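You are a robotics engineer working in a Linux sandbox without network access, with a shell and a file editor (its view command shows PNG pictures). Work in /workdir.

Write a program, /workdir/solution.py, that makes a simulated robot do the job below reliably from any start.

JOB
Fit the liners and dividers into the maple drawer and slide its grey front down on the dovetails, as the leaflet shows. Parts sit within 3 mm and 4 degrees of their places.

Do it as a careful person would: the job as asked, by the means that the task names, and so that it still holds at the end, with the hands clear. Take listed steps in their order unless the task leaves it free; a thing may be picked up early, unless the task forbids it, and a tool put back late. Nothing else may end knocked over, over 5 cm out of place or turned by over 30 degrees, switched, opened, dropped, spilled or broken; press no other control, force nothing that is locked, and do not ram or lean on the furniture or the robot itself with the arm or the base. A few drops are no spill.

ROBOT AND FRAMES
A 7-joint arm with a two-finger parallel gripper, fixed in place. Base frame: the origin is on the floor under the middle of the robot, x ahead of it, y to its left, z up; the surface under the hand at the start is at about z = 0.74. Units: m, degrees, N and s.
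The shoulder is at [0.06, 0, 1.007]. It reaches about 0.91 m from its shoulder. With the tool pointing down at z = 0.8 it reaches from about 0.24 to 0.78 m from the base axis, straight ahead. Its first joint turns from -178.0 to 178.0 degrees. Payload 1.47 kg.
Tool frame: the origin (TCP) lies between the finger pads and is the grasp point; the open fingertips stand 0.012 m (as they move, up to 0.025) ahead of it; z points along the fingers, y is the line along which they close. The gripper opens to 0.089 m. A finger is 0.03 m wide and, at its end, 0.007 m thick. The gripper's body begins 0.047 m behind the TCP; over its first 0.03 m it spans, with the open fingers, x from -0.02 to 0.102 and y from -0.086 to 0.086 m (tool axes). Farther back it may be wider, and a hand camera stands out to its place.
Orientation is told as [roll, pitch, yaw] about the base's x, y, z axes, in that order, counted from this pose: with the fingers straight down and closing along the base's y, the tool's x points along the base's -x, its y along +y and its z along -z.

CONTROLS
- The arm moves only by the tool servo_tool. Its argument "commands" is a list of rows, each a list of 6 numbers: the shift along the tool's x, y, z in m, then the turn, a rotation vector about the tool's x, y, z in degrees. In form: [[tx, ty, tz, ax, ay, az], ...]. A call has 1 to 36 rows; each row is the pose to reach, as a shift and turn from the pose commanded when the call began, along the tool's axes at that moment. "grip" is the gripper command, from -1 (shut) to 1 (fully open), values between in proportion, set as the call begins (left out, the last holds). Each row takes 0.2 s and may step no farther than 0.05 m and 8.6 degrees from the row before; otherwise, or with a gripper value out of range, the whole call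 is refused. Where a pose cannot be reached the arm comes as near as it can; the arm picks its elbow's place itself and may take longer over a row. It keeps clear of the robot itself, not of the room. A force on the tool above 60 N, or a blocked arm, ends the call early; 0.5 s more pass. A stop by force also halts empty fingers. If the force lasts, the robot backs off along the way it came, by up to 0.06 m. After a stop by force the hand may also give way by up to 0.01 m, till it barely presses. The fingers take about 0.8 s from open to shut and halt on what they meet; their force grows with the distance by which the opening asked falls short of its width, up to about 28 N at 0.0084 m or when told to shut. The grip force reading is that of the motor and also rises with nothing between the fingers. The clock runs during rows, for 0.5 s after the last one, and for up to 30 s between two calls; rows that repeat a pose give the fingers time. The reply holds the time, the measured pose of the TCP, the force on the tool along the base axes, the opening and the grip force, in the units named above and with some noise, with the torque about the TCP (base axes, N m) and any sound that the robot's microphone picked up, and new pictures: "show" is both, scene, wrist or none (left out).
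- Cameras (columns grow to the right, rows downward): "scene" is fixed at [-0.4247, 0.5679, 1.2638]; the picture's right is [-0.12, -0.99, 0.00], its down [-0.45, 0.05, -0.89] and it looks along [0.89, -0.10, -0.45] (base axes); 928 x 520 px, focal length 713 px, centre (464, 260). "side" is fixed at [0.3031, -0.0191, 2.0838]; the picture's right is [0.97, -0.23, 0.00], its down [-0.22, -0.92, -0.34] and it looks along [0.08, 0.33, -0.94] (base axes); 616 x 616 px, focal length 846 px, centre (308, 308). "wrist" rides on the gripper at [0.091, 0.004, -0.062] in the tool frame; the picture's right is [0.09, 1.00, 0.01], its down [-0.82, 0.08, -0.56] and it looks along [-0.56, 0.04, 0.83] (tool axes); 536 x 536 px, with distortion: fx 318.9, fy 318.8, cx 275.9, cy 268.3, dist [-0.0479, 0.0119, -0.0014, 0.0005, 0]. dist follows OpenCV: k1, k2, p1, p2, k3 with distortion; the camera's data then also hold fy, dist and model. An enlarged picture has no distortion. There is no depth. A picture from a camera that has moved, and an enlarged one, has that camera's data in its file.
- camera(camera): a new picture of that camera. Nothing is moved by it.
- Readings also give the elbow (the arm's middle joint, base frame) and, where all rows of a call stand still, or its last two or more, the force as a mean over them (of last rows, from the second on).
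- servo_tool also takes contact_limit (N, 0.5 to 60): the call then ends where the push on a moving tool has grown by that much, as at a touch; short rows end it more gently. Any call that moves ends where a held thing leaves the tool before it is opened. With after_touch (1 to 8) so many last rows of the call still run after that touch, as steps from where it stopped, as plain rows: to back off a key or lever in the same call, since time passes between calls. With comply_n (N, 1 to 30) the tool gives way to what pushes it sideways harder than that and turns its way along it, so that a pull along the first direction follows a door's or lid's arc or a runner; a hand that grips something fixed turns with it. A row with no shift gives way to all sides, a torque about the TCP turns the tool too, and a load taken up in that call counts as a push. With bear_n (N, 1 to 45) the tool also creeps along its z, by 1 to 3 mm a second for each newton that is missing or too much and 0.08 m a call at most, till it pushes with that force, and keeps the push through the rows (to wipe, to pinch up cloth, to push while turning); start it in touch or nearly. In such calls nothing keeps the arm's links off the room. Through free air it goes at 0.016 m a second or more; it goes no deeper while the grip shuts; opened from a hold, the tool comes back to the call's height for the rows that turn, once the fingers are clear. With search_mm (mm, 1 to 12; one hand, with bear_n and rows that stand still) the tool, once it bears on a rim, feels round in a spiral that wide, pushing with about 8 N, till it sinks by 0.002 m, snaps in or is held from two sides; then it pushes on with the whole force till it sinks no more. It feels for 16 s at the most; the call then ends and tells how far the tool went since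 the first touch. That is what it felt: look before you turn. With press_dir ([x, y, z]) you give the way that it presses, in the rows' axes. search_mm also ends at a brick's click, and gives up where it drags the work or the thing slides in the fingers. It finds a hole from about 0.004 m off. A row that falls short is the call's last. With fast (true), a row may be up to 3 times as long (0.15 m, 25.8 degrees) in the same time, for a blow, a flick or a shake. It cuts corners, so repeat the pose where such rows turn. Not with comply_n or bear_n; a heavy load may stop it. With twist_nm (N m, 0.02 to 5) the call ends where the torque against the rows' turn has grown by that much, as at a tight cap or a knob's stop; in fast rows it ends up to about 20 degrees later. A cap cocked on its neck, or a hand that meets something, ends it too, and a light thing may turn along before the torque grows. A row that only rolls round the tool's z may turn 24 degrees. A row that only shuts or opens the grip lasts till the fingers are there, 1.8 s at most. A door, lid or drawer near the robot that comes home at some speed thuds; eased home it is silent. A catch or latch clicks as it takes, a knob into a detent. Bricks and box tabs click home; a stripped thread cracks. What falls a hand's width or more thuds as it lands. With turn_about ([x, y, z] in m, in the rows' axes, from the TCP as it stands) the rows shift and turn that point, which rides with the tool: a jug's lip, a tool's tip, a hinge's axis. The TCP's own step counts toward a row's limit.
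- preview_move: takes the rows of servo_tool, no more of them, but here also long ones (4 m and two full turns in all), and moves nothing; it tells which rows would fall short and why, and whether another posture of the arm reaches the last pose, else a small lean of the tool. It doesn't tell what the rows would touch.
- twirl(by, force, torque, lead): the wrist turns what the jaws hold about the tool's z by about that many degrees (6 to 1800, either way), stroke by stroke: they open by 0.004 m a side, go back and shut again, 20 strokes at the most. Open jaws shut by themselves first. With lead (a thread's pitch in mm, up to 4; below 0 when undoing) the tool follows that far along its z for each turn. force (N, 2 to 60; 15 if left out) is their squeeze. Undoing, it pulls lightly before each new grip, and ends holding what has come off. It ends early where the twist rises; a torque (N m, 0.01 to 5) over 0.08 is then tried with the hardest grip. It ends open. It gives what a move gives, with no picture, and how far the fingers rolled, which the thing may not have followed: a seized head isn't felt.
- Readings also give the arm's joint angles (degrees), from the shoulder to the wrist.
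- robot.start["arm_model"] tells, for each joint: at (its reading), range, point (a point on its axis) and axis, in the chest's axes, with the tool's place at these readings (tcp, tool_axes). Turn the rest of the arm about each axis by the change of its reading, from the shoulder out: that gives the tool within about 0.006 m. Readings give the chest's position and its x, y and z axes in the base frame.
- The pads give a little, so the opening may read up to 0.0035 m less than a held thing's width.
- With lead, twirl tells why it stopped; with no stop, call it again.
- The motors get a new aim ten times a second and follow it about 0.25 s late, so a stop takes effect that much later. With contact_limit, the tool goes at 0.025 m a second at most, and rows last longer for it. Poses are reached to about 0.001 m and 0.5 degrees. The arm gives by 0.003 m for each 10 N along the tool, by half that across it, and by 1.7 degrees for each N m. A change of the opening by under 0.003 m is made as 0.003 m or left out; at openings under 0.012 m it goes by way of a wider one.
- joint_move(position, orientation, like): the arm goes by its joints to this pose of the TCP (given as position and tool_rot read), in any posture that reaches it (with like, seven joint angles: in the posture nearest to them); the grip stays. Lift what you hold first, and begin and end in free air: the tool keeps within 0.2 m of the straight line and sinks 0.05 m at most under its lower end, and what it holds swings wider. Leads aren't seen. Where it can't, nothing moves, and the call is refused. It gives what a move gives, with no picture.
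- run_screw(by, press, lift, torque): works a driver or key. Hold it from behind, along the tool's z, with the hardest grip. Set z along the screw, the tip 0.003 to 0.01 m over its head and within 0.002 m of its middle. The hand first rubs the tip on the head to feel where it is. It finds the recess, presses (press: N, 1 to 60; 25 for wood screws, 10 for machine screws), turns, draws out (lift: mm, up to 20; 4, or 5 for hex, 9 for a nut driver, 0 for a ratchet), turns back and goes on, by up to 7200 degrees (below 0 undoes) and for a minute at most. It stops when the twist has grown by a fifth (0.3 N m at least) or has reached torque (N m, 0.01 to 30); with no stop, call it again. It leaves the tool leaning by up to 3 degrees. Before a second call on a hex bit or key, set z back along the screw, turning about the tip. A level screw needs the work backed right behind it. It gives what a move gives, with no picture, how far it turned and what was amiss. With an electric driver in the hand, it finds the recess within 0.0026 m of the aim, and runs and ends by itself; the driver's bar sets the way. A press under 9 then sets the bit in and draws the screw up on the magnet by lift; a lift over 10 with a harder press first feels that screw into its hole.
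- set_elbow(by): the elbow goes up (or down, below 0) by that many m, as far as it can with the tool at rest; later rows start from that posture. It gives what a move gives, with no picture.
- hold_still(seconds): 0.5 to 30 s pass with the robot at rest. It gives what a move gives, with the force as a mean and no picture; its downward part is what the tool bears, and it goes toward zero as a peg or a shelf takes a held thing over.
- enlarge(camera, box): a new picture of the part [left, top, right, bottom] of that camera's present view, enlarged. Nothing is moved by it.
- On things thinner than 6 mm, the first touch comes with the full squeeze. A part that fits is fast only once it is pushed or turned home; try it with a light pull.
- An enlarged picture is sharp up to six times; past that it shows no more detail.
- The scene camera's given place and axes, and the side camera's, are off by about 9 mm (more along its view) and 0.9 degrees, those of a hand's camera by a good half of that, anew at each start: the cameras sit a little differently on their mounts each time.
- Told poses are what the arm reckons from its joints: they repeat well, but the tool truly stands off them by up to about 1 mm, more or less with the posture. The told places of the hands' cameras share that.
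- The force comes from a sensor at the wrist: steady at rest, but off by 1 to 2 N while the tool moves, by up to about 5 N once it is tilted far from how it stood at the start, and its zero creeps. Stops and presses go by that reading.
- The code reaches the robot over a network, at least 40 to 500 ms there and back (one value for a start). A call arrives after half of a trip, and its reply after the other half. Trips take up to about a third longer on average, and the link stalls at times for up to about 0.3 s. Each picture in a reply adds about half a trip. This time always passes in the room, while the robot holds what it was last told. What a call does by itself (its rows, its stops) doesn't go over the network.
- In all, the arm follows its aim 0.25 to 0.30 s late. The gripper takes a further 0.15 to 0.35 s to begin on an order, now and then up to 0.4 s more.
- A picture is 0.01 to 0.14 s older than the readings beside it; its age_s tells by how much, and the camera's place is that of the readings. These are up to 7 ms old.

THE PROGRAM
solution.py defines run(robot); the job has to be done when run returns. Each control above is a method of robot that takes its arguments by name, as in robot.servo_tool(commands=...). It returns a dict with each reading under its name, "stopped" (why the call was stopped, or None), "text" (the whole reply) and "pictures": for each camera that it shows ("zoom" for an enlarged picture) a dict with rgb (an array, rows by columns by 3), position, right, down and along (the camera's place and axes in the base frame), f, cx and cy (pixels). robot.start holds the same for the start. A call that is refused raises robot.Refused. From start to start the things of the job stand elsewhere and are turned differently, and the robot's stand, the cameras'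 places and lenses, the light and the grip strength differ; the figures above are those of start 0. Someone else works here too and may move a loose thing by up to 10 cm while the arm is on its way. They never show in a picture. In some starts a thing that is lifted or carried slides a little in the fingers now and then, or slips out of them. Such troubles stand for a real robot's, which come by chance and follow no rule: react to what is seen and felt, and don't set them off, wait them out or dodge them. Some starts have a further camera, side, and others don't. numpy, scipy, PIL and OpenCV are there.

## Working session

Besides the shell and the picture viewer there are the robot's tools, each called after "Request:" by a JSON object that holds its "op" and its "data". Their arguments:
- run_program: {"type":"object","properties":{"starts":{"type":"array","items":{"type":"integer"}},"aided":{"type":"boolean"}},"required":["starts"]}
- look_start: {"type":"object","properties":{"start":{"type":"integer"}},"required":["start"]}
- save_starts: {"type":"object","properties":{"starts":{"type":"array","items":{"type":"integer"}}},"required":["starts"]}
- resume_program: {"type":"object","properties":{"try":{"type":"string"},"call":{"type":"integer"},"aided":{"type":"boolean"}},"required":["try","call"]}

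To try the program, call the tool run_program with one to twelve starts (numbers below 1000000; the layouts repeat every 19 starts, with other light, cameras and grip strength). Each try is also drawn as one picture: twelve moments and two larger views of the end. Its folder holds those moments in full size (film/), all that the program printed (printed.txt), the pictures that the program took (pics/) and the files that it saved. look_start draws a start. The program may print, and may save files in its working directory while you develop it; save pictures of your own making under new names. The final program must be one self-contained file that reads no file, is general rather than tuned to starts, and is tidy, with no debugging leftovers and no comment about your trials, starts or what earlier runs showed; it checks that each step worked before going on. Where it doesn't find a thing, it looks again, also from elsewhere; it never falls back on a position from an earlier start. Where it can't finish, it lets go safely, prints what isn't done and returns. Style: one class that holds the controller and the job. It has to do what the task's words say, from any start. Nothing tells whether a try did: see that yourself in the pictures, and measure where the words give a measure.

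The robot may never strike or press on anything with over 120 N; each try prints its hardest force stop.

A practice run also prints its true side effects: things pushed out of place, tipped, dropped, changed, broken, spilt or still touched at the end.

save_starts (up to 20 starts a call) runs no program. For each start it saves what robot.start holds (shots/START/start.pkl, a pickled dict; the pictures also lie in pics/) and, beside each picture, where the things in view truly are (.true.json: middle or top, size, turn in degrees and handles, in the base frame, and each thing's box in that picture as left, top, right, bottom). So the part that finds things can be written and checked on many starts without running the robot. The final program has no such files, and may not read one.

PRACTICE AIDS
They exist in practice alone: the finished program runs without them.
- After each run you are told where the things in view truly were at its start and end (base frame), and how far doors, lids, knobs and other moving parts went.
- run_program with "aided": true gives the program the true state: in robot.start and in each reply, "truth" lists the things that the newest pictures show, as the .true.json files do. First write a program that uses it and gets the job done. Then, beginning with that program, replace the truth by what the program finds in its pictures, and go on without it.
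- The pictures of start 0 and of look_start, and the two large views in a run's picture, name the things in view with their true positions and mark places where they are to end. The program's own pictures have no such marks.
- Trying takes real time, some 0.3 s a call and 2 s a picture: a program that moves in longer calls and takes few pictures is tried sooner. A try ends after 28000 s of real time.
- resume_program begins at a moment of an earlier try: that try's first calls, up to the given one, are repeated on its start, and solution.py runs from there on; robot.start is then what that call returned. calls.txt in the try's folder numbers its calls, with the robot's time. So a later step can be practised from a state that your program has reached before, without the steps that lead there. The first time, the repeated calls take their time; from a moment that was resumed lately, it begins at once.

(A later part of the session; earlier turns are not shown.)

```bash
cd /workdir/dev && cat p2_vision.py p3_survey.py
```

```text
    # Seeing

    @staticmethod
    def describe(picture):
        told = shift(*(1000 * np.array(picture["position"])))
        axes = np.array([picture["right"], picture["down"], picture["along"]]).T
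        told[:3, :3] = Rotation.from_matrix(axes).as_matrix()
        return SimpleNamespace(
            told=told, focal=np.array([picture["f"], picture.get("fy", picture["f"])]),
            centre=np.array([picture["cx"], picture["cy"]]) - 0.5,
            dist=np.array(picture.get("dist", np.zeros(5)), float),
            size=np.array(picture["rgb"].shape[1::-1]), image=picture["rgb"].astype(np.float32))

    def hidden_by_hand(self, rays):
        """Which rays of the hand camera end on the fingers."""
        camera = self.mount @ self.correction
        rays = rays @ camera[:3, :3].T
        spare = 1.5 if self.calibrated else 8.0
        hidden = np.zeros(rays.shape[:-1], bool)
        for x, y, top, tip in FINGER_BOXES:
            for side in (1, -1):
                near, far = side * (self.opening / 2 - spare), side * (self.opening / 2 + y + spare)
                hidden |= ray_hits(camera[:3, 3], rays, (-x - spare, near, top),
                                   (x + spare, far, tip + spare))
        return hidden

    def go_to_see(self, place, points):
        """Takes the camera to a place, turned so that it sees as many of the points as it can."""
        def cost(pose):
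            joints, awkward = self.posture(pose)
            rays = apply(inv(pose @ self.mount @ self.correction), points)
            seen = pixels(self.lens, rays)
            lost = ((seen < 12) | (seen > self.lens.size - 12)).any(axis=1) | self.hidden_by_hand(rays)
            return awkward + 60 * lost.mean() + np.abs(joints - self.joints).max() / 60
        poses = [self.viewpoint(place, heading(place) + side, lean)
                 for side in range(-160, 161, 20) for lean in (0, 12, 24)]
        poses = [pose for pose in poses if not self.near_leaflet(shift(z=-40) @ pose)]
        return any(self.swing(pose) for pose in sorted(poses, key=cost)[:3])

    def develop(self, picture):
        """A picture of the hand camera, with the fingers blanked out."""
        shot = self.describe(picture)
        shot.tool = shot.told @ inv(self.mount)
        grid = np.stack(np.meshgrid(*(np.arange(1.5, n, 4) for n in shot.size)), axis=-1)
        flat = ((grid - shot.centre) / shot.focal).reshape(-1, 1, 2)
        flat = cv2.undistortPoints(flat, np.eye(3), shot.dist).reshape(grid.shape)
        hidden = self.hidden_by_hand(np.dstack([flat, np.ones(grid.shape[:2])]))
        hidden = cv2.resize(hidden.astype(np.float32), tuple(int(n) for n in shot.size)) > 0
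        if not self.calibrated:
            hidden &= cv2.erode(shot.image.max(axis=2), np.ones((7, 7))) < 60
        shot.image[hidden] = np.nan
        return shot

    def snap(self):
        """Lets the arm come to rest and takes a picture with the hand camera."""
        self.rows([self.aim], show="wrist")
        picture = self.reply["pictures"]["wrist"]
        self.mounts.append(inv(self.tool) @ self.describe(picture).told)
        spread = [untwist(inv(self.mounts[0]) @ mount) for mount in self.mounts[:16]]
        self.mount = self.mounts[0] @ twist(np.mean(spread, axis=0))
        return self.develop(picture)

    def zoom(self, points):
        """An enlarged picture of the part of the hand camera's view that holds these points."""
        seen = pixels(self.lens, apply(inv(self.tool @ self.mount @ self.correction), points))
        low, high = (np.clip(bound, 0, self.lens.size) for bound in (seen.min(0), seen.max(0)))
        span = int(np.clip((high - low).max(), self.lens.size.min() / 6, self.lens.size.min()))
        corner = np.clip((low + high - span) / 2, 0, self.lens.size - span).astype(int)
        reply = self.robot.enlarge(camera="wrist", box=np.r_[corner, corner + span].tolist())
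        return self.develop(reply["pictures"]["zoom"])

    def views(self, frame, spots, half):
        """Plain and enlarged pictures of a rectangle in a frame, from spots in that frame."""
        shots = []
        self.rise()
        for spot in spots:
            if self.go_to_see(apply(frame, spot), apply(frame, lattice(half[0] + 15, half[1] + 5))):
                shots += [self.snap(), self.zoom(apply(frame, lattice(*half)))]
        if not shots:
            raise RuntimeError("the camera could not be taken there")
        return shots

    def colours(self, shot, points):
        """The colours at points in the base frame, not a number where they can't be seen."""
        seen = pixels(shot, apply(inv(shot.told @ self.correction), points)).astype(np.float32)
        flat = seen.reshape(-1, seen.shape[-2], 2)
        found = cv2.remap(shot.image, flat, None, cv2.INTER_CUBIC, borderValue=(np.nan,) * 3)
        return np.maximum(found, 0).reshape(seen.shape[:-1] + (3,))

    def plan_view(self, shot, frame, half, cell):
        """A picture laid onto the xy plane of a frame: rows along y, columns along x."""
        x, y = np.meshgrid(*(cell * np.arange(-n, n + 1) for n in half))
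        return self.colours(shot, apply(frame, np.dstack([x, y, 0 * x])))

    def edge_maps(self, shots, frame, half, cell):
        """How clearly (0 to 1) the shots show an edge across x and across y in a plane."""
        total, count = 0.0, 0.0
        for shot in shots:
            view = cv2.GaussianBlur(np.log(self.plan_view(shot, frame, half, cell) + 20), (3, 3), 0.7)
            slope = np.array([np.linalg.norm(cv2.Sobel(view, -1, dx, 1 - dx), axis=2) / 8
                              for dx in (1, 0)])
            slope = np.maximum(slope - 0.5 * slope[::-1], 0)
            total = total + np.nan_to_num(slope / (slope + 0.05))
            count = count + np.isfinite(slope)
        return ((total + 0.05) / (count + 0.25)).astype(np.float32)

    @staticmethod
    def outline_scores(maps, edges, reach, cell):
        """The mean clearness of edges that lie along x or y, for each shift within reach."""
        middle = np.array(maps.shape[:0:-1]) // 2
        total, weight = 0.0, 0.0
        for a, b in edges[:, :, :2] / cell:
            along = int(abs(b[1] - a[1]) > abs(b[0] - a[0]))
            length = int(abs(b - a)[along]) // 2 * 2 + 1
            x, y = middle + np.round((a + b) / 2).astype(int)
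            pad = np.array([length // 2, 0])[::1 - 2 * along]
            (left, top), (right, low) = (x, y) - reach - pad, (x, y) + reach + pad + 1
            mean = cv2.blur(maps[1 - along, top:low, left:right], tuple(int(n) for n in 2 * pad + 1))
            mean = mean[pad[1]:mean.shape[0] - pad[1], pad[0]:mean.shape[1] - pad[0]]
            total, weight = total + np.sqrt(length) * mean, weight + np.sqrt(length)
        return total / weight

    def search(self, shots, edges, frame, reach, turns, cell, scales=None, count=1):
        """Matches of an outline in the plane of a frame, best first: score, pose and scale."""
        scales = [self.scale] if scales is None else scales
        reach = np.ceil(np.broadcast_to(reach, 2) / cell).astype(int)
        half = reach + (np.abs(edges[..., :2]).max(axis=(0, 1)) * max(scales) / cell).astype(int) + 4
        matches = []
        for angle in turns:
            maps = self.edge_maps(shots, frame @ turn(z=angle), half, cell)
            for scale in scales:
                scores = self.outline_scores(maps, edges * scale, reach, cell)
                if cell < 2:
                    scores -= 0.7 * self.outline_scores(maps, inner_lines(edges) * scale, reach, cell)
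                for _ in range(count):
                    _, score, _, spot = cv2.minMaxLoc(scores)
                    matches.append((score, frame @ turn(z=angle) @ shift(*((spot - reach) * cell)), scale))
                    extent = half - reach
                    cv2.rectangle(scores, (spot - extent).tolist(), (spot + extent).tolist(), -1.0, -1)
        return sorted(matches, key=lambda match: -match[0])

    def trace(self, shot, pieces, reach):
        """Finds pieces of edge near where they are expected: which ones, and a ray to each."""
        camera = shot.told @ self.correction
        middle, along = pieces.mean(axis=1), pieces[:, 1] - pieces[:, 0]
        sight = middle - camera[:3, 3]
        across = np.cross(along, sight)
        pixel = np.maximum(sight @ camera[:3, 2], 10.0) / shot.focal[0]
        across *= (pixel / np.linalg.norm(across, axis=1))[:, None]
        limit = np.clip(reach / pixel, 1.5, 40.0)
        steps = np.arange(-np.ceil(limit.max()) - 3, np.ceil(limit.max()) + 3.1, 0.5)
        points = (middle[:, None, None] + np.linspace(-0.5, 0.5, 9)[:, None, None] * along[:, None, None]
                  + steps[:, None] * across[:, None, None])
        profile = self.colours(shot, points).mean(axis=1)
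        slope = np.linalg.norm(gaussian_filter1d(profile, 1.4, axis=1, order=1, truncate=3), axis=2)
        within = np.abs(steps) <= limit[:, None]
        whole = ~(np.isnan(slope) & within).any(axis=1)
        slope = np.nan_to_num(slope)
        peaks = within & (slope > np.roll(slope, 1, 1)) & (slope >= np.roll(slope, -1, 1))
        merit = peaks * np.sqrt(slope) * (1 - 0.6 * (steps / limit[:, None]) ** 2)
        at, row = merit.argmax(axis=1).clip(1, len(steps) - 2), np.arange(len(pieces))
        before, peak, after = (slope[row, at + k] for k in (-1, 0, 1))
        offset = steps[at] + 0.25 * (before - after) / np.minimum(before - 2 * peak + after, -1e-6)
        found = whole & (merit.max(axis=1) > 0) & (peak > 1.5)
        rays = apply(inv(camera), middle + offset[:, None] * across)
        return found, rays / np.linalg.norm(rays, axis=1)[:, None], whole

    @staticmethod
    def misses(shot, camera, pieces, rays):
        """By how many pixels rays pass their pieces of edge."""
        ends = apply(inv(camera), pieces)
        normal = np.cross(ends[:, 0], ends[:, 1])
        return shot.focal[0] * (normal * rays).sum(axis=1) / np.linalg.norm(normal, axis=1)

    def refine(self, shots, edges, pose, slack, reaches=(2.0, 1.2), screens=()):
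        """Fits a pose to the edges seen.  Gives it with the share of visible edges that agree.

        slack says how far the pose may be off along and about its own axes.  screens are
        parts, as kind and pose, that may stand in the way.
        """
        pieces = chop(edges, 14, 0.8) * self.scale
        slack = np.array(slack, float)

        def misses(x):
            placed = apply(pose @ twist(x * slack), pieces)
            return np.concatenate([0.3 * x] + [
                self.misses(shot, shot.told @ self.correction, placed[found], rays[found])
                for shot, (found, rays) in zip(shots, traces)])

        x, visible = np.zeros(6), 0
        for reach in reaches:
            placed, traces, visible = apply(pose @ twist(x * slack), pieces), [], 0
            for shot in shots:
                found, rays, whole = self.trace(shot, placed, reach)
                whole &= ~self.screened(shot, placed, screens).any(axis=1)
                traces.append((found & whole, rays))
                visible += whole.sum()
            fit = least_squares(misses, x, loss="cauchy", f_scale=0.4 * reach)
            x = fit.x
        return pose @ twist(x * slack), (np.abs(fit.fun[6:]) < 1.2).sum() / max(visible, 6)

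    def half(self, kind):
        """Half the length, thickness and height of a part."""
        return self.scale * np.array(SIZES[kind]) / 2

    def screened(self, shot, points, screens):
        """Which points lie behind one of these parts in a shot."""
        hidden = np.zeros(points.shape[:-1], bool)
        for kind, pose in screens:
            eye = (inv(pose) @ shot.told @ self.correction)[:3, 3]
            low, high = self.half(kind) * [(-1, -1, -2), (1, 1, 0)]
            hidden |= ray_hits(eye, apply(inv(pose), points) - eye, low - 1.5, high + 1.5, 1.0)
        return hidden

    # Finding the kit

    def find_shell(self):
        """Looks down from high up, first where the scene camera points, then to either side."""
        scene = self.describe(self.robot.start["pictures"]["scene"]).told
        rim_height = 740.0 + SHELL_HEIGHT
        focus = scene[:3, 3] + scene[:3, 2] * (rim_height - scene[2, 3]) / scene[2, 2]
        for swing in (0, 35, -35, 70, -70, 15, -15, 105, -105):
            bearing = heading(focus) + swing
            if not self.swing(self.viewpoint(apply(turn(z=bearing), [640, 0, rim_height + 470]), bearing, 8)):
                continue
            shot = self.snap()
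            frame = turn(z=bearing) @ shift(500, 0, rim_height)
            _, pose, _ = self.search([shot], rim_edges(), frame, (220, 320), np.arange(0, 180, 3), 3.0,
                                     np.arange(0.91, 1.1, 0.02))[0]
            score, self.shell, self.scale = self.match_rim(shot, pose, (0, 90))
            print('shell', score, untwist(self.shell), self.scale)  # DBG
            if score > 0.3:
                return shot
        raise RuntimeError("the drawer shell was not found")

    def match_rim(self, shot, pose, quarters=(0,)):
        turns = np.add.outer(quarters, np.arange(-2.1, 2.2, 0.7)).ravel()
        return self.search([shot], rim_edges(), pose, 32, turns, 1.2, np.arange(0.87, 1.12, 0.008))[0]

    def calibrate(self):
        """Views the rim from all round, to learn the camera's true seat and the shell's pose."""
        centre, shots = self.shell[:3, 3], []
        for side, out, across, height, lean in ((0, 90, 0, 440, 5), (125, 90, 0, 290, 0), (85, 10, 0, 290, 30),
                                                (45, 95, 20, 270, 0), (0, 60, 0, 210, 12), (-45, 95, -20, 270, 0),
                                                (-85, 10, 0, 290, 30), (-125, 90, 0, 290, 0)):
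            bearing = heading(centre) + side
            pose = self.viewpoint(centre + apply(turn(z=bearing), [out, across, height]), bearing, lean)
            if self.swing(pose):
                shots.append(self.snap())
        self.solve_camera(shots)
        self.orient_shell(shots)
        return shots

    def solve_camera(self, shots):
        corners = sides(rectangle(SHELL_X, SHELL_Y))[:, 0]
        matches = max(([self.match_rim(shot, self.shell, (quarter,)) for shot in shots] for quarter in (0, 90)),
                      key=lambda found: sum(match[0] for match in found))
        seen = [pixels(shot, apply(inv(shot.told @ self.correction) @ pose, corners * scale))
                for shot, (_, pose, scale) in zip(shots, matches)]

        def unpack(x):
            return twist(x[:6]), shift(*x[6:9]) @ turn(z=x[9]), x[10]

        def prior(x):
            return [x[:3] / 8, x[3:6] / 0.8]

        def corner_misses(x):
            correction, shell, scale = unpack(x)
            return np.concatenate(prior(x) + [
                (pixels(shot, apply(inv(shot.told @ correction) @ shell, corners * scale)) - at).ravel()
                for shot, at in zip(shots, seen)])

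        def edge_misses(x):
            correction, shell, scale = unpack(x)
            return np.concatenate(prior(x) + [
                self.misses(shot, shot.told @ correction, apply(shell, pieces[found] * scale), rays[found])
                for shot, (found, rays, _) in zip(shots, traces)])

        x = np.r_[untwist(self.correction), self.shell[:3, 3], heading(matches[0][1][:3, 0]), 1.0]
        fit = least_squares(corner_misses, x, loss="soft_l1", x_scale="jac")
        pieces = chop(rim_edges(), 20, 14)
        for reach in (3.0, 2.0, 1.5):
            self.correction, self.shell, self.scale = unpack(fit.x)
            traces = [self.trace(shot, apply(self.shell, pieces * self.scale), reach) for shot in shots]
            fit = least_squares(edge_misses, fit.x, loss="cauchy", f_scale=0.4, x_scale="jac")
        self.correction, self.shell, self.scale = unpack(fit.x)
        print('cal', np.round([m[0] for m in matches], 2), fit.x.round(3), len(fit.fun), np.median(np.abs(fit.fun)))  # DBG
        self.calibrated = True

    def orient_shell(self, shots):
        """Turns the shell's frame so that the dovetails are at its front."""
        scores = []
        for frame in (self.shell, self.shell @ turn(z=180)):
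            maps = self.edge_maps(shots, frame @ shift(z=-1.5), (200, 200), 0.75)
            ends = dovetail_edges() * self.scale
            beside = np.concatenate([ends + [dx, 0, 0] for dx in (-14, 14)])
            clearness = [self.outline_scores(maps, edges, np.array([0, 1]), 0.75) for edges in (ends, beside)]
            scores.append((clearness[0] - clearness[1]).max())
        print('dovetails', np.round(scores, 2))  # DBG
        self.shell = self.shell @ turn(z=180 * np.argmax(scores))

    def bench_frame(self, shots):
        """A frame at the shell whose x runs the way of the racked boards, away from the robot."""
        frame = shift(*self.shell[:3, 3]) @ turn(z=heading(self.shell[:3, 3]))
        frame = frame @ shift(z=RACK + (HEIGHT - SHELL_HEIGHT) * self.scale)
        x, y = np.meshgrid(2.0 * np.arange(-100, 101), 2.0 * np.arange(-200, 201))
        beside = (np.hypot(x, y) > 190) & (np.abs(x) < 0.6 * np.abs(y))
        votes = np.zeros(180)
        for shot in shots:
            view = np.log(self.plan_view(shot, frame, (100, 200), 2.0).mean(axis=2) + 20)
            view = cv2.GaussianBlur(view, (5, 5), 1.0)
            slope = np.nan_to_num(cv2.Scharr(view, -1, 1, 0) + 1j * cv2.Scharr(view, -1, 0, 1)) ** 2
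            slope = (cv2.blur(slope.real, (9, 9)) + 1j * cv2.blur(slope.imag, (9, 9)))[beside]
            votes += np.histogram(wrap(2 * np.angle(slope, deg=True)) / 4, 180, (-45, 45),
                                  weights=np.sqrt(np.abs(slope)))[0]
        return frame @ turn(z=gaussian_filter1d(votes, 2, mode="wrap").argmax() / 2 - 44.75)

    def find_leaflet(self, shots):
        """The frame in the middle of the leaflet's foot, where yellow wood gives way to white paper."""
        matches = []
        for angle in range(-10, 11, 2):
            frame = self.bench @ shift(190, 0, -RACK - HEIGHT * self.scale) @ turn(z=angle)
            views = np.log([self.plan_view(shot, frame, (40, 200), 2.0) + 20 for shot in shots])
            pale = views[..., 2] - views[..., 0]
            step = np.nan_to_num(pale[..., 4:] - pale[..., :-4]).clip(-0.2, 0.2).sum(axis=0)
            step = cv2.blur(step, (1, int(LEAFLET[1] / 2)), borderType=cv2.BORDER_CONSTANT)
            _, score, _, (x, y) = cv2.minMaxLoc(step)
            matches.append((score, frame @ shift(2.0 * (x - 38), 2.0 * (y - 200))))
        return max(matches, key=lambda match: match[0])[1]

    def identify(self, shots, pose, kind):
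        """How well a board at about this pose matches a kind, and its pose as that kind."""
        turns = (0, 180) if kind != "cross divider" else (0,)
        return self.search(shots, outline(kind), pose, (30, 1), turns, 0.5)[0][:2]

    def sort_out(self, areas):
        """Finds the parts in areas, each given as its frame and its shots."""
        def places(edges, turns, wanted, taken=()):
            matches = [(score, pose, shots) for frame, shots in areas for score, pose, _ in
                       self.search(shots, edges, frame, (230 - edges.max(), 150), turns, 0.8, count=40)]
            found, taken = [], [(pose, 100) for _, pose, _ in taken]
            for _, pose, shots in sorted(matches, key=lambda match: -match[0]):
                apart = [np.abs((inv(other) @ pose)[:2, 3]) > (half + edges.max() - 5, 18) for other, half in taken]
                if len(found) < wanted and all(gap.any() for gap in apart):
                    found.append((pose, shots))
                    taken.append((pose, edges.max()))
            return found

        bar, named, table = sides(rectangle(100, THICK / 2))[::2], [], []
        for pose, shots in places(bar, np.arange(-2, 2.1, 0.5), len(BOARDS) + 4):
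            pose = self.refine(shots, bar, pose, (0, 2, 1, 0, 0, 1))[0]
            options = {kind: self.identify(shots, pose, kind) for kind in set(BOARDS)}
            best = max(options, key=lambda kind: options[kind][0])
            agree = self.refine(shots, outline(best), options[best][1], (2, 2, 2, 0, 0, 2))[1]
            named.append([(kind, options[kind][1], shots) for kind in BOARDS])
            table.append([options[kind][0] + agree for kind in BOARDS])
        found = [named[row][column] for row, column in zip(*linear_sum_assignment(table, maximize=True))]
        found += [("short divider", *place)
                  for place in places(outline("short divider"), np.arange(-4, 4.1, 2), 4, found)]
        top = (SIZES["front"][2] - HEIGHT) * self.scale
        fronts = [(*self.search(shots, outline("front"), frame @ shift(z=top - lower), (130, 150),
                                np.arange(-3, 3.1, 0.5), 1.2)[0][:2], shots)
                  for frame, shots in areas for lower in (0, RACK)]
        print('fronts', np.round([f[0] for f in fronts], 2), 'table', np.max(table, 1).round(2))  # DBG
        found.append(("front", *max(fronts, key=lambda match: match[0])[1:]))
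        parts = []
        for kind, pose, shots in found:
            pose, agree = self.refine(shots, outline(kind), pose, (2, 2, 2, 0, 0, 2), (3.0, 2.0, 1.2))
            print('  part', kind, untwist(inv(self.bench) @ pose)[[0, 1, 2, 5]], round(agree, 2))  # DBG
            parts.append(SimpleNamespace(kind=kind, pose=pose, home=pose, ways=(0,), astray=False,
                                         planned=None, seat=None, in_place=False))
        return parts

    def survey(self):
        """Finds the shell and all parts."""
        self.move(shift(z=max(0, 1120 - self.aim[2, 3])) @ self.aim, grip=-0.9)
        overview = self.find_shell()
        shots = [overview] + self.calibrate()
        self.bench = self.bench_frame(shots[:2]) @ shift(25)
        self.leaflet = self.find_leaflet(shots)
        areas = []
        for side in (1, -1):
            frame, shots = self.bench @ shift(y=270 * side), []
            for x, y in ((-25, -70), (25, -15), (-25, 40), (25, 95)):
                if self.go_to_see(apply(frame, [x, side * y, 230]), apply(frame, lattice(150, 100))):
                    shots += [self.snap(), self.zoom(apply(frame, lattice(125, 100)))]
            areas.append((frame, shots))
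        self.parts = self.sort_out(areas)
        front = self.parts[-1]
        front.pose = self.orient_front([shot for _, shots in areas for shot in shots], front.pose)

    def orient_front(self, shots, pose):
        """The front's pose, turned so that its black handle is at -y."""
        def contrast(frame):
            bar = np.array([[(x + dx, *HANDLE[1:]) for x in np.linspace(-12, 12, 9)] for dx in (0, -45, 45)])
            points, ratios = apply(frame, bar * self.scale), []
            for shot in shots:
                light = np.log(self.colours(shot, points).mean(axis=(1, 2)) + 20)
                if np.isfinite(light).all() and not self.screened(shot, points, [("front", frame)]).any():
                    ratios.append(light[1:].min() - light[0])
            print('handle', np.round(ratios, 2))  # DBG
            return np.mean(ratios) if ratios else 0.2
        return max((pose, pose @ turn(z=180)), key=contrast)
```

```bash
cd /workdir/dev && cat p4_job.py
```

```text
    # Going about

    def overhead(self, pose, height):
        """The pose at a height above the rim, moved toward the middle of the arm's reach if need be.

        High up, where its load has room to swing, the tool points straight down.
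        """
        pose = shift(z=self.shell[2, 3] + height - pose[2, 3]) @ (plumb(pose) if height > LOW else pose)
        outward = np.r_[pose[:2, 3], 0] / np.linalg.norm(pose[:2, 3])
        step = shift(*(8 * np.sign(520 - pose[:3, 3] @ outward) * outward))
        for _ in range(12):
            if self.posture(pose)[1] < 40:
                break
            pose = step @ pose
        return pose

    def lifted(self, pose):
        """The pose straight above at which the hand and a board in it are clear of the kit."""
        return shift(z=max(self.shell[2, 3] + 85 - pose[2, 3], 0)) @ pose

    def rise(self, height=LOW):
        if self.aim[2, 3] < self.shell[2, 3] + height - 5:
            self.move(self.lifted(self.aim), self.overhead(self.aim, height))

    def travel(self, pose, height=LOW, **options):
        """Goes over, at a carrying height, to a pose that lies above the kit."""
        self.rise(height)
        if not (self.swing(self.overhead(pose, height)) and self.move(self.lifted(pose), pose, **options)):
            raise RuntimeError("the arm could not get there")

    def feel(self, pose):
        """Goes to a nearby pose and gives the force and torque at rest there."""
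        self.rows([pose], rest=2)
        return self.wrench

    def poise(self, pose):
        """Like feel, in free air, where the tool must stand at its aim."""
        self.feel(pose)
        if np.linalg.norm((self.tool - pose)[:3, 3]) > 1.6:
            self.aim = self.tool
            self.feel(pose)
        return self.wrench

    def lower(self, floor, zero, limit, pace):
        """Sinks to a height, or till the tool bears more than limit, and tells whether it does."""
        creep = 0
        for _ in range(80):
            if self.aim[2, 3] < floor + 0.01:
                return False
            if creep:
                self.feel(shift(z=-0.4) @ self.aim)
                creep -= 1
            else:
                below = shift(z=-min(self.aim[2, 3] - floor, 30 * pace)) @ self.aim
                creep = 0 if self.move(below, step=pace, rest=0, contact_limit=limit) else 4
            print('     z %.1f' % (self.tool[2, 3] - floor), creep, (self.wrench - zero)[:3] @ self.tool[:3, :3], (self.wrench - zero)[3:] @ self.tool[:3, :3])  # DBG
            if self.wrench[2] - zero[2] > 0.8 * limit:
                return True
        raise RuntimeError("the arm could not get down there")

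    # Watching the drawer

    def fitted(self):
        return [part for part in self.parts if part.seat is not None]

    def free_edges(self, part):
        """The edges of a fitted part that neither a wall nor another part abuts."""
        edges = outline(part.kind)
        middle = edges.mean(axis=1)
        free = (np.abs(middle[:, 0]) < SIZES[part.kind][0] / 2 - 1) | (part.kind == "front")
        return edges[free & ((middle[:, 1] > 0) | ("liner" not in part.kind))]

    def drawer_edges(self):
        edges = [apply(part.seat, self.free_edges(part) * self.scale) / self.scale for part in self.fitted()]
        return np.concatenate([rim_edges()] + edges)

    def watch_shell(self):
        """Measures from above where the shell stands, looking farther if it was moved.  Gives the shots."""
        for height in (380, 450, None):
            shots = self.views(self.shell, [(0, 0, 250)], (133, 127))
            shell, agree = self.refine(shots, rim_edges(), self.shell, (3, 3, 0, 0, 0, 2), (4.0, 2.0, 1.2))
            print('inspect', untwist(inv(self.shell) @ shell)[[0, 1, 5]], round(agree, 2))  # DBG
            if agree > 0.75:
                self.shell = shell
                return shots
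            if height:
                shots = shots[:1] + self.views(self.shell, [(0, 0, height)], (240, 230))[:1]
                pose = self.search(shots, rim_edges(), self.shell, 130, np.arange(-42, 43, 2), 2.0)[0][1]
                self.shell = self.search(shots, rim_edges(), pose, 16, np.arange(-2, 2.1, 0.5), 1.0)[0][1]
        raise RuntimeError("the shell was not seen where it had been")

    def inspect(self):
        """Measures where the fitted parts stand in the shell, and notes which are plainly in place."""
        shots = self.watch_shell()
        for part in self.fitted():
            pose, agree = self.refine(shots, self.free_edges(part), self.shell @ part.seat, (1, 1, 0, 0, 0, 0.5))
            part.seat = inv(self.shell) @ pose
            part.in_place = agree > 0.88 and np.abs(untwist(inv(part.planned) @ part.seat)).max() < 1.8
            print('   ', part.kind, untwist(inv(part.planned) @ part.seat)[[0, 1, 5]], round(agree, 2))  # DBG

    def seat_for(self, kind, planned):
        """The planned seat, moved as the parts have moved whose grooves hold it."""
        crossings = []
        for part in self.fitted():
            other = inv(planned) @ part.planned
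            half, other_half = self.half(kind)[0], self.half(part.kind)[0]
            if abs(other[1, 0]) > 0.9 and abs(other[0, 3]) < half + THICK and abs(other[1, 3]) < other_half:
                point = [other[0, 3], 0, 0]
                moved = apply(inv(planned) @ part.seat @ inv(other), point) - point
                crossings.append((point[0], *moved[:2]))
        if not crossings:
            return planned
        at, along, across = np.transpose(crossings)
        slope = np.polyfit(at, across, 1)[0]
        x, y = ((values.max() + values.min()) / 2 for values in (along, across - slope * at))
        return planned @ shift(x, y) @ turn(z=np.degrees(slope))

    # Taking a part

    def crowded(self, pose):
        """On which side of a board (1, -1 or 0 for none) the tall front leaves the hand no room."""
        x, y, _ = (inv(pose) @ self.parts[-1].pose)[:3, 3]
        return int(np.sign(y)) if 10 < abs(y) < 65 and abs(x) < 190 else 0

    def choose(self, kind, seat):
        """A loose part of this kind, the tool's pose on it, and its seat the better way round."""
        offset = LANE / 2 * self.scale if kind == "cross divider" else 0
        flips = (0, 180) if kind in ("cross divider", "short divider") else (0,)
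        options = []
        for part in self.parts:
            if part.kind == kind and part.seat is None:
                crowded = abs(self.crowded(part.pose))
                depth = 11 if crowded else 28
                for way, flip, lean in product((0, 180), flips, (0,) if crowded else (0, 10, 20)):
                    hold = (turn(z=way) @ TOOL_DOWN @ shift(offset, 0, depth / 2) @ turn(y=lean)
                            @ shift(z=depth / 2 - FINGERTIP))
                    poses = part.pose @ hold, self.shell @ seat @ turn(z=flip) @ hold
                    poses = [shift(z=up) @ pose for pose in poses for up in (0, 80)]
                    cost = sum(self.posture(pose)[1] for pose in poses + [self.lookout(part, hold)])
                    options.append((cost + 2 * lean + 1000 * crowded, part, hold, seat @ turn(z=flip)))
        return min(options, key=lambda option: option[0])[1:]

    def locate(self, part):
        """Looks for a part that stands upright about where it was, and tells whether it is there."""
        half, edges = self.half(part.kind)[0], outline(part.kind)
        away = self.crowded(part.pose)
        spots = [(way * 35, way * 10 - 15 * away if away else way * 30, 220) for way in (1, -1)]
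        shots = self.views(part.pose, spots, (half + 35, 25))
        turns = np.add.outer(part.ways, np.linspace(-1, 1, 7) * np.degrees(1.5 / half)).ravel()
        score, pose, _ = self.search(shots, edges, part.pose, (40, 3), turns, 0.5)[0]
        pose, agree = self.refine(shots, edges, pose, (2, 2, 0, 0, 0, 2), (1.5, 1.0))
        print(' locate', untwist(inv(part.pose) @ pose)[[0, 1, 2, 5]], round(score, 2), round(agree, 2))  # DBG
        if score > 0.42 and agree > 0.75:
            part.pose, part.ways, part.astray = pose, (0,), False
        return not part.astray

    def lookout(self, part, hold):
        """A tool pose much like the hold, with the camera close above the end of the part."""
        half = self.half(part.kind)[0]
        over = np.sign(hold[0, 0]) * (half - 10) if half > 50 else 0
        return self.viewpoint(apply(part.pose, [over, 0, 140]), heading((part.pose @ hold)[:3, 0]), 18)

    def sight(self, part, hold):
        """Measures from close by where along its slot a part stands."""
        half, flank, _ = self.half(part.kind)
        self.travel(self.lookout(part, hold), grip=grip(2 * flank + 8))
        shot = self.snap()
        eye = (inv(part.pose) @ shot.told)[0, 3]
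        ends = np.array([[(x, y - 1.6, 0), (x, y + 1.6, 0)]
                         for x in (-half, half) for y in (-2.4, -0.8, 0.8, 2.4) if abs(x - eye) < 50])
        pose, agree = self.refine([shot], outline(part.kind), part.pose, (0, 2, 0, 0, 0, 1))
        y = untwist(inv(part.pose) @ pose)[[1, 5]]  # DBG
        pose, found = self.refine([shot], ends / self.scale, pose, (2, 0, 0, 0, 0, 0), (2.5, 1.2))
        print(' end 0', untwist(inv(part.pose) @ pose)[0].round(2), round(found, 2), 'y', y, round(agree, 2))  # DBG
        if agree < 0.4 or found < 0.3:
            raise RuntimeError("it no longer stood where it had been seen")
        return part.pose @ shift((inv(part.pose) @ pose)[0, 3])

    def pick(self, part, hold):
        """Lifts a part out of its slot.  One that stands by the front is first tipped away from it."""
        part.astray = True
        pose = upright = self.sight(part, hold)
        self.move(shift(z=45) @ pose @ hold)
        zero, side = self.poise(self.aim), self.crowded(pose)
        if side:
            pose = upright @ shift(y=-side) @ turn(x=8 * side)
            self.move(shift(z=18) @ pose @ hold)
            self.move(shift(z=7) @ pose @ hold, step=1.5, rest=0, contact_limit=5)
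            pose = upright @ shift(y=-5 * side) @ turn(x=8 * side)
            self.move(shift(z=7) @ pose @ hold, step=1)
        if self.lower((pose @ hold)[2, 3], zero, 2, 0.5 if side else 3):
            self.feel(shift(z=1.5) @ self.aim)
        self.clasp(pose, 2 * self.half(part.kind)[1])
        print(' shut', self.opening, self.reply['grasp_force'], self.wrench - zero, untwist(self.held @ hold)[:3])  # DBG
        self.move(pose @ shift(z=25) @ inv(self.held), upright @ shift(0, -9 * side, 55) @ inv(self.held), step=4)

    def clasp(self, pose, width):
        """Shuts the fingers on a part of this width that has this pose."""
        self.rows([self.aim], rest=3, grip=-1)
        if abs(self.opening - width) > 3:
            print(' clasp', self.opening, width)  # DBG
            self.let_go()
            raise RuntimeError("the fingers did not get hold of it")
        x, _, z = (inv(self.aim) @ self.tool)[:3, 3]
        self.held = shift(-x, 0, -z) @ inv(self.aim) @ pose
        self.width = self.opening

    def let_go(self):
        """Opens the fingers a little and draws them back."""
        self.held = None
        self.set_grip(self.opening + 6)
        self.move(self.aim @ shift(z=-BACK), step=12)

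    def set_down(self, pose, height=LOW):
        """Stands the held part at a pose, or on whatever it meets on the way down."""
        tool = pose @ inv(self.held)
        self.travel(shift(z=60) @ tool, height)
        self.lower(tool[2, 3] - 8, self.poise(self.aim), 3.5, 1.5)
        print(' set down', (self.tool - tool)[:3, 3])  # DBG
        self.let_go()
        self.move(shift(z=50) @ self.aim)
        self.rise(height)

    def put_back(self, part):
        """Stands the held part in its slot, or in another if the hand has no room there."""
        if self.crowded(part.pose):
            top = shift(z=2 * self.half(part.kind)[2]) @ inv(self.held)
            tools = [slot @ turn(z=way) @ top for slot in self.free_slots(part) for way in (0, 180)]
            part.pose = self.easiest(tools) @ self.held
        self.set_down(part.pose)

    # Fitting a part

    def square_up(self, seat):
        """Presses a divider that is held off its middle on top of the others, so that it hangs level."""
        rest = self.shell @ shift(0, -18, HEIGHT * self.scale) @ seat @ inv(self.held)
        self.travel(shift(z=32) @ rest)
        self.lower(rest[2, 3] - 5, self.poise(self.aim), 7, 1.5)
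        print(' square', self.tool[2, 3] - rest[2, 3], self.wrench)  # DBG
        self.move(shift(z=28) @ rest)

    def align(self, part):
        """The shell's pose as the camera sees it from the arm's present posture."""
        shot = self.snap()
        screens = [(part.kind, shift(z=-slid) @ shot.tool @ self.held) for slid in (0, 20)]
        shell, agree = self.refine([shot], self.drawer_edges(), self.shell, (2, 2, 0, 0, 0, 1),
                                   (3.0, 2.0, 1.2), screens)
        print(' align', untwist(inv(self.shell) @ shell)[[0, 1, 2, 5]], round(agree, 2), self.opening)  # DBG
        if agree < 0.7:
            raise RuntimeError("the shell no longer stood where it had been seen")
        return shell

    def insert(self, part, seat):
        """Lowers the held part into its seat and lets go.  Tells whether it was felt to go all the way.

        Where it catches, the likeliest place of the gap that is not yet ruled out is tried next.
        """
        entry = {"front": SHELL_HEIGHT, "side liner": HEIGHT + SUNK}.get(part.kind, HEIGHT) * self.scale
        half = self.half(part.kind)[0]
        aside = {"front": 0, "short divider": 0, "cross divider": 10}.get(part.kind, 32)
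        above = self.shell @ seat @ shift(aside * np.sign(self.held[0, 0]), 0, entry + 28) @ inv(self.held)
        if part.kind == "cross divider":
            self.square_up(seat)
            self.move(above)
        else:
            self.travel(above)
        frame = self.align(part) @ seat

        def tool(up, offset=(0, 0, 0)):
            along, across, skew = offset
            return frame @ shift(along, across, up) @ turn(z=np.degrees(skew / half)) @ inv(self.held)

        def passes(offset, at):
            """The chance, for each place of the gap, that the part clears it at this share of its half length."""
            along, across, skew = np.moveaxis(offset - gaps, -1, 0)
            along = along * np.sign(at) if abs(at) > 0.7 and part.kind in BOARDS else np.abs(along)
            return expit((0.8 - along) / 0.15) * expit((0.7 - np.abs(across + at * skew)) / 0.15)

        zero = self.poise(tool(entry + 26))
        rng = np.random.default_rng(0)
        gaps = rng.normal(size=(3000, 3)) * rng.choice([0.4, 0.4, 1.0], (3000, 1)) * (1.3, 1, half / 250)
        belief = np.ones(len(gaps))
        for _ in range(20 if part.kind == "front" else 10):
            bears = (self.lower(tool(entry - 7)[2, 3], zero, 0.9, 0.6)
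                     or self.lower(tool(-5)[2, 3], zero, 2.5, 0.8 if part.kind == "cross divider" else 1.5))
            load = self.wrench - zero
            x, y, up, _, _, yaw = untwist(inv(frame) @ self.tool @ self.held)
            at = (inv(self.held)[0, 3] - 1000 * (load[3:] @ frame[:3, 1]) / max(load[2], 0.1)) / half
            print('  try %.2f %.2f %.2f up %.1f at %.2f' % (x, y, yaw, up, at), bears, self.opening)  # DBG
            if up < 20:
                self.let_go()
                return bears and up < 1.5
            belief *= 1 - 0.95 * passes(np.array([x, y, np.radians(yaw) * half]), np.clip(at, -1, 1))
            trials = gaps[rng.choice(len(gaps), 150, p=belief / belief.sum()), None]
            offset = trials[np.argmax((passes(trials, -1) * passes(trials, 1)) @ belief), 0]
            self.rows([shift(z=3) @ self.aim, shift(z=3) @ self.aim, tool(up + 2.5, offset)])
        raise RuntimeError("it would not go in")

    def push_home(self, seat):
        """Slides a standing liner against its wall with the fingers' edges, low down."""
        face = self.shell @ seat @ shift(0, THICK / 2 * self.scale + 16, FINGERTIP - 1 - HEIGHT * self.scale)
        home = self.easiest([face @ turn(z=way) @ TOOL_DOWN for way in (90, -90)])

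        def tool(gap):
            return shift(*(gap * face[:3, 1])) @ home

        self.travel(shift(z=60) @ tool(26), grip=grip(60))
        if not self.move(tool(26), step=4, rest=0, contact_limit=6):
            raise RuntimeError("something lay in the fingers' way")
        self.move(tool(2), tool(0), tool(-1.5), step=2)
        self.move(tool(8), step=4)

    def press_home(self, part, seat):
        """Presses with shut fingers where a part's top belongs.  Tells whether it is there, at its full depth."""
        x = LANE / 2 * self.scale if part.kind == "cross divider" else 0
        top = self.shell @ seat @ shift(x, 5 if "liner" in part.kind else 0)
        tool = self.easiest([top @ turn(z=way) @ TOOL_DOWN @ shift(z=-FINGERTIP) for way in (0, 180)])
        self.travel(shift(z=70) @ tool, grip=-0.97)
        zero = self.poise(self.aim)
        bears = self.lower(tool[2, 3] - 4, zero, 1.5, 1.5)
        if bears and self.tool[2, 3] < tool[2, 3] + 22:
            bears = self.lower(tool[2, 3] - 6, zero, 7, 0.6)
        print(' press', bears, self.tool[2, 3] - tool[2, 3], self.wrench - zero)  # DBG
        return bears and self.tool[2, 3] < tool[2, 3] + 1.5

    def install(self, part, hold, planned):
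        """Takes a part from its rack to its seat, and checks that it sits there."""
        seat, liner = self.seat_for(part.kind, planned), "liner" in part.kind
        print('==', part.kind, untwist(inv(planned) @ seat)[[0, 1, 5]], 'from', untwist(inv(self.bench) @ part.pose)[[0, 1, 2, 5]], 't', self.reply['time'])  # DBG
        self.pick(part, hold)
        try:
            down = self.insert(part, seat @ shift(y=19 * liner))
        except RuntimeError:
            over_seat = np.linalg.norm((self.tool - self.shell @ seat)[:2, 3]) < 40
            if self.held is not None or liner or not over_seat:
                raise
            down = False
        if liner:
            self.push_home(planned)
        if not (down or self.press_home(part, seat)):
            raise RuntimeError("it did not sit down in its seat")
        part.seat, part.planned, part.astray = seat, planned, False
        self.inspect()
        if not part.in_place:
            if liner:
                self.push_home(planned)
            if not self.press_home(part, seat):
                part.seat, part.astray = None, True
                raise RuntimeError("it was not in its seat")
            if liner:
                self.inspect()

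    def fit(self, kind, x, y, yaw):
        """Does one step of the leaflet, and starts it afresh after a setback."""
        top = (SIZES["front"][2] - SHELL_HEIGHT if kind == "front" else -SUNK) * self.scale
        seat = shift(x * self.scale, y * self.scale, top) @ turn(z=yaw)
        count, setback, part = len(self.fitted()), None, None
        for _ in range(6):
            try:
                if self.held is not None:
                    self.put_back(part)
                if setback:
                    self.inspect()
                for part in self.parts:
                    if part.astray:
                        self.retrieve(part)
                if len(self.fitted()) == count:
                    part, hold, planned = self.choose(kind, seat)
                    self.install(part, hold, planned)
                return
            except RuntimeError as error:
                print(' SETBACK', error, apply(inv(self.bench), self.tool[:3, 3]), self.reply['time'], 'call', self.robot.n)  # DBG
                setback, self.mishap = error, self.tool[:3, 3]
        raise setback
```

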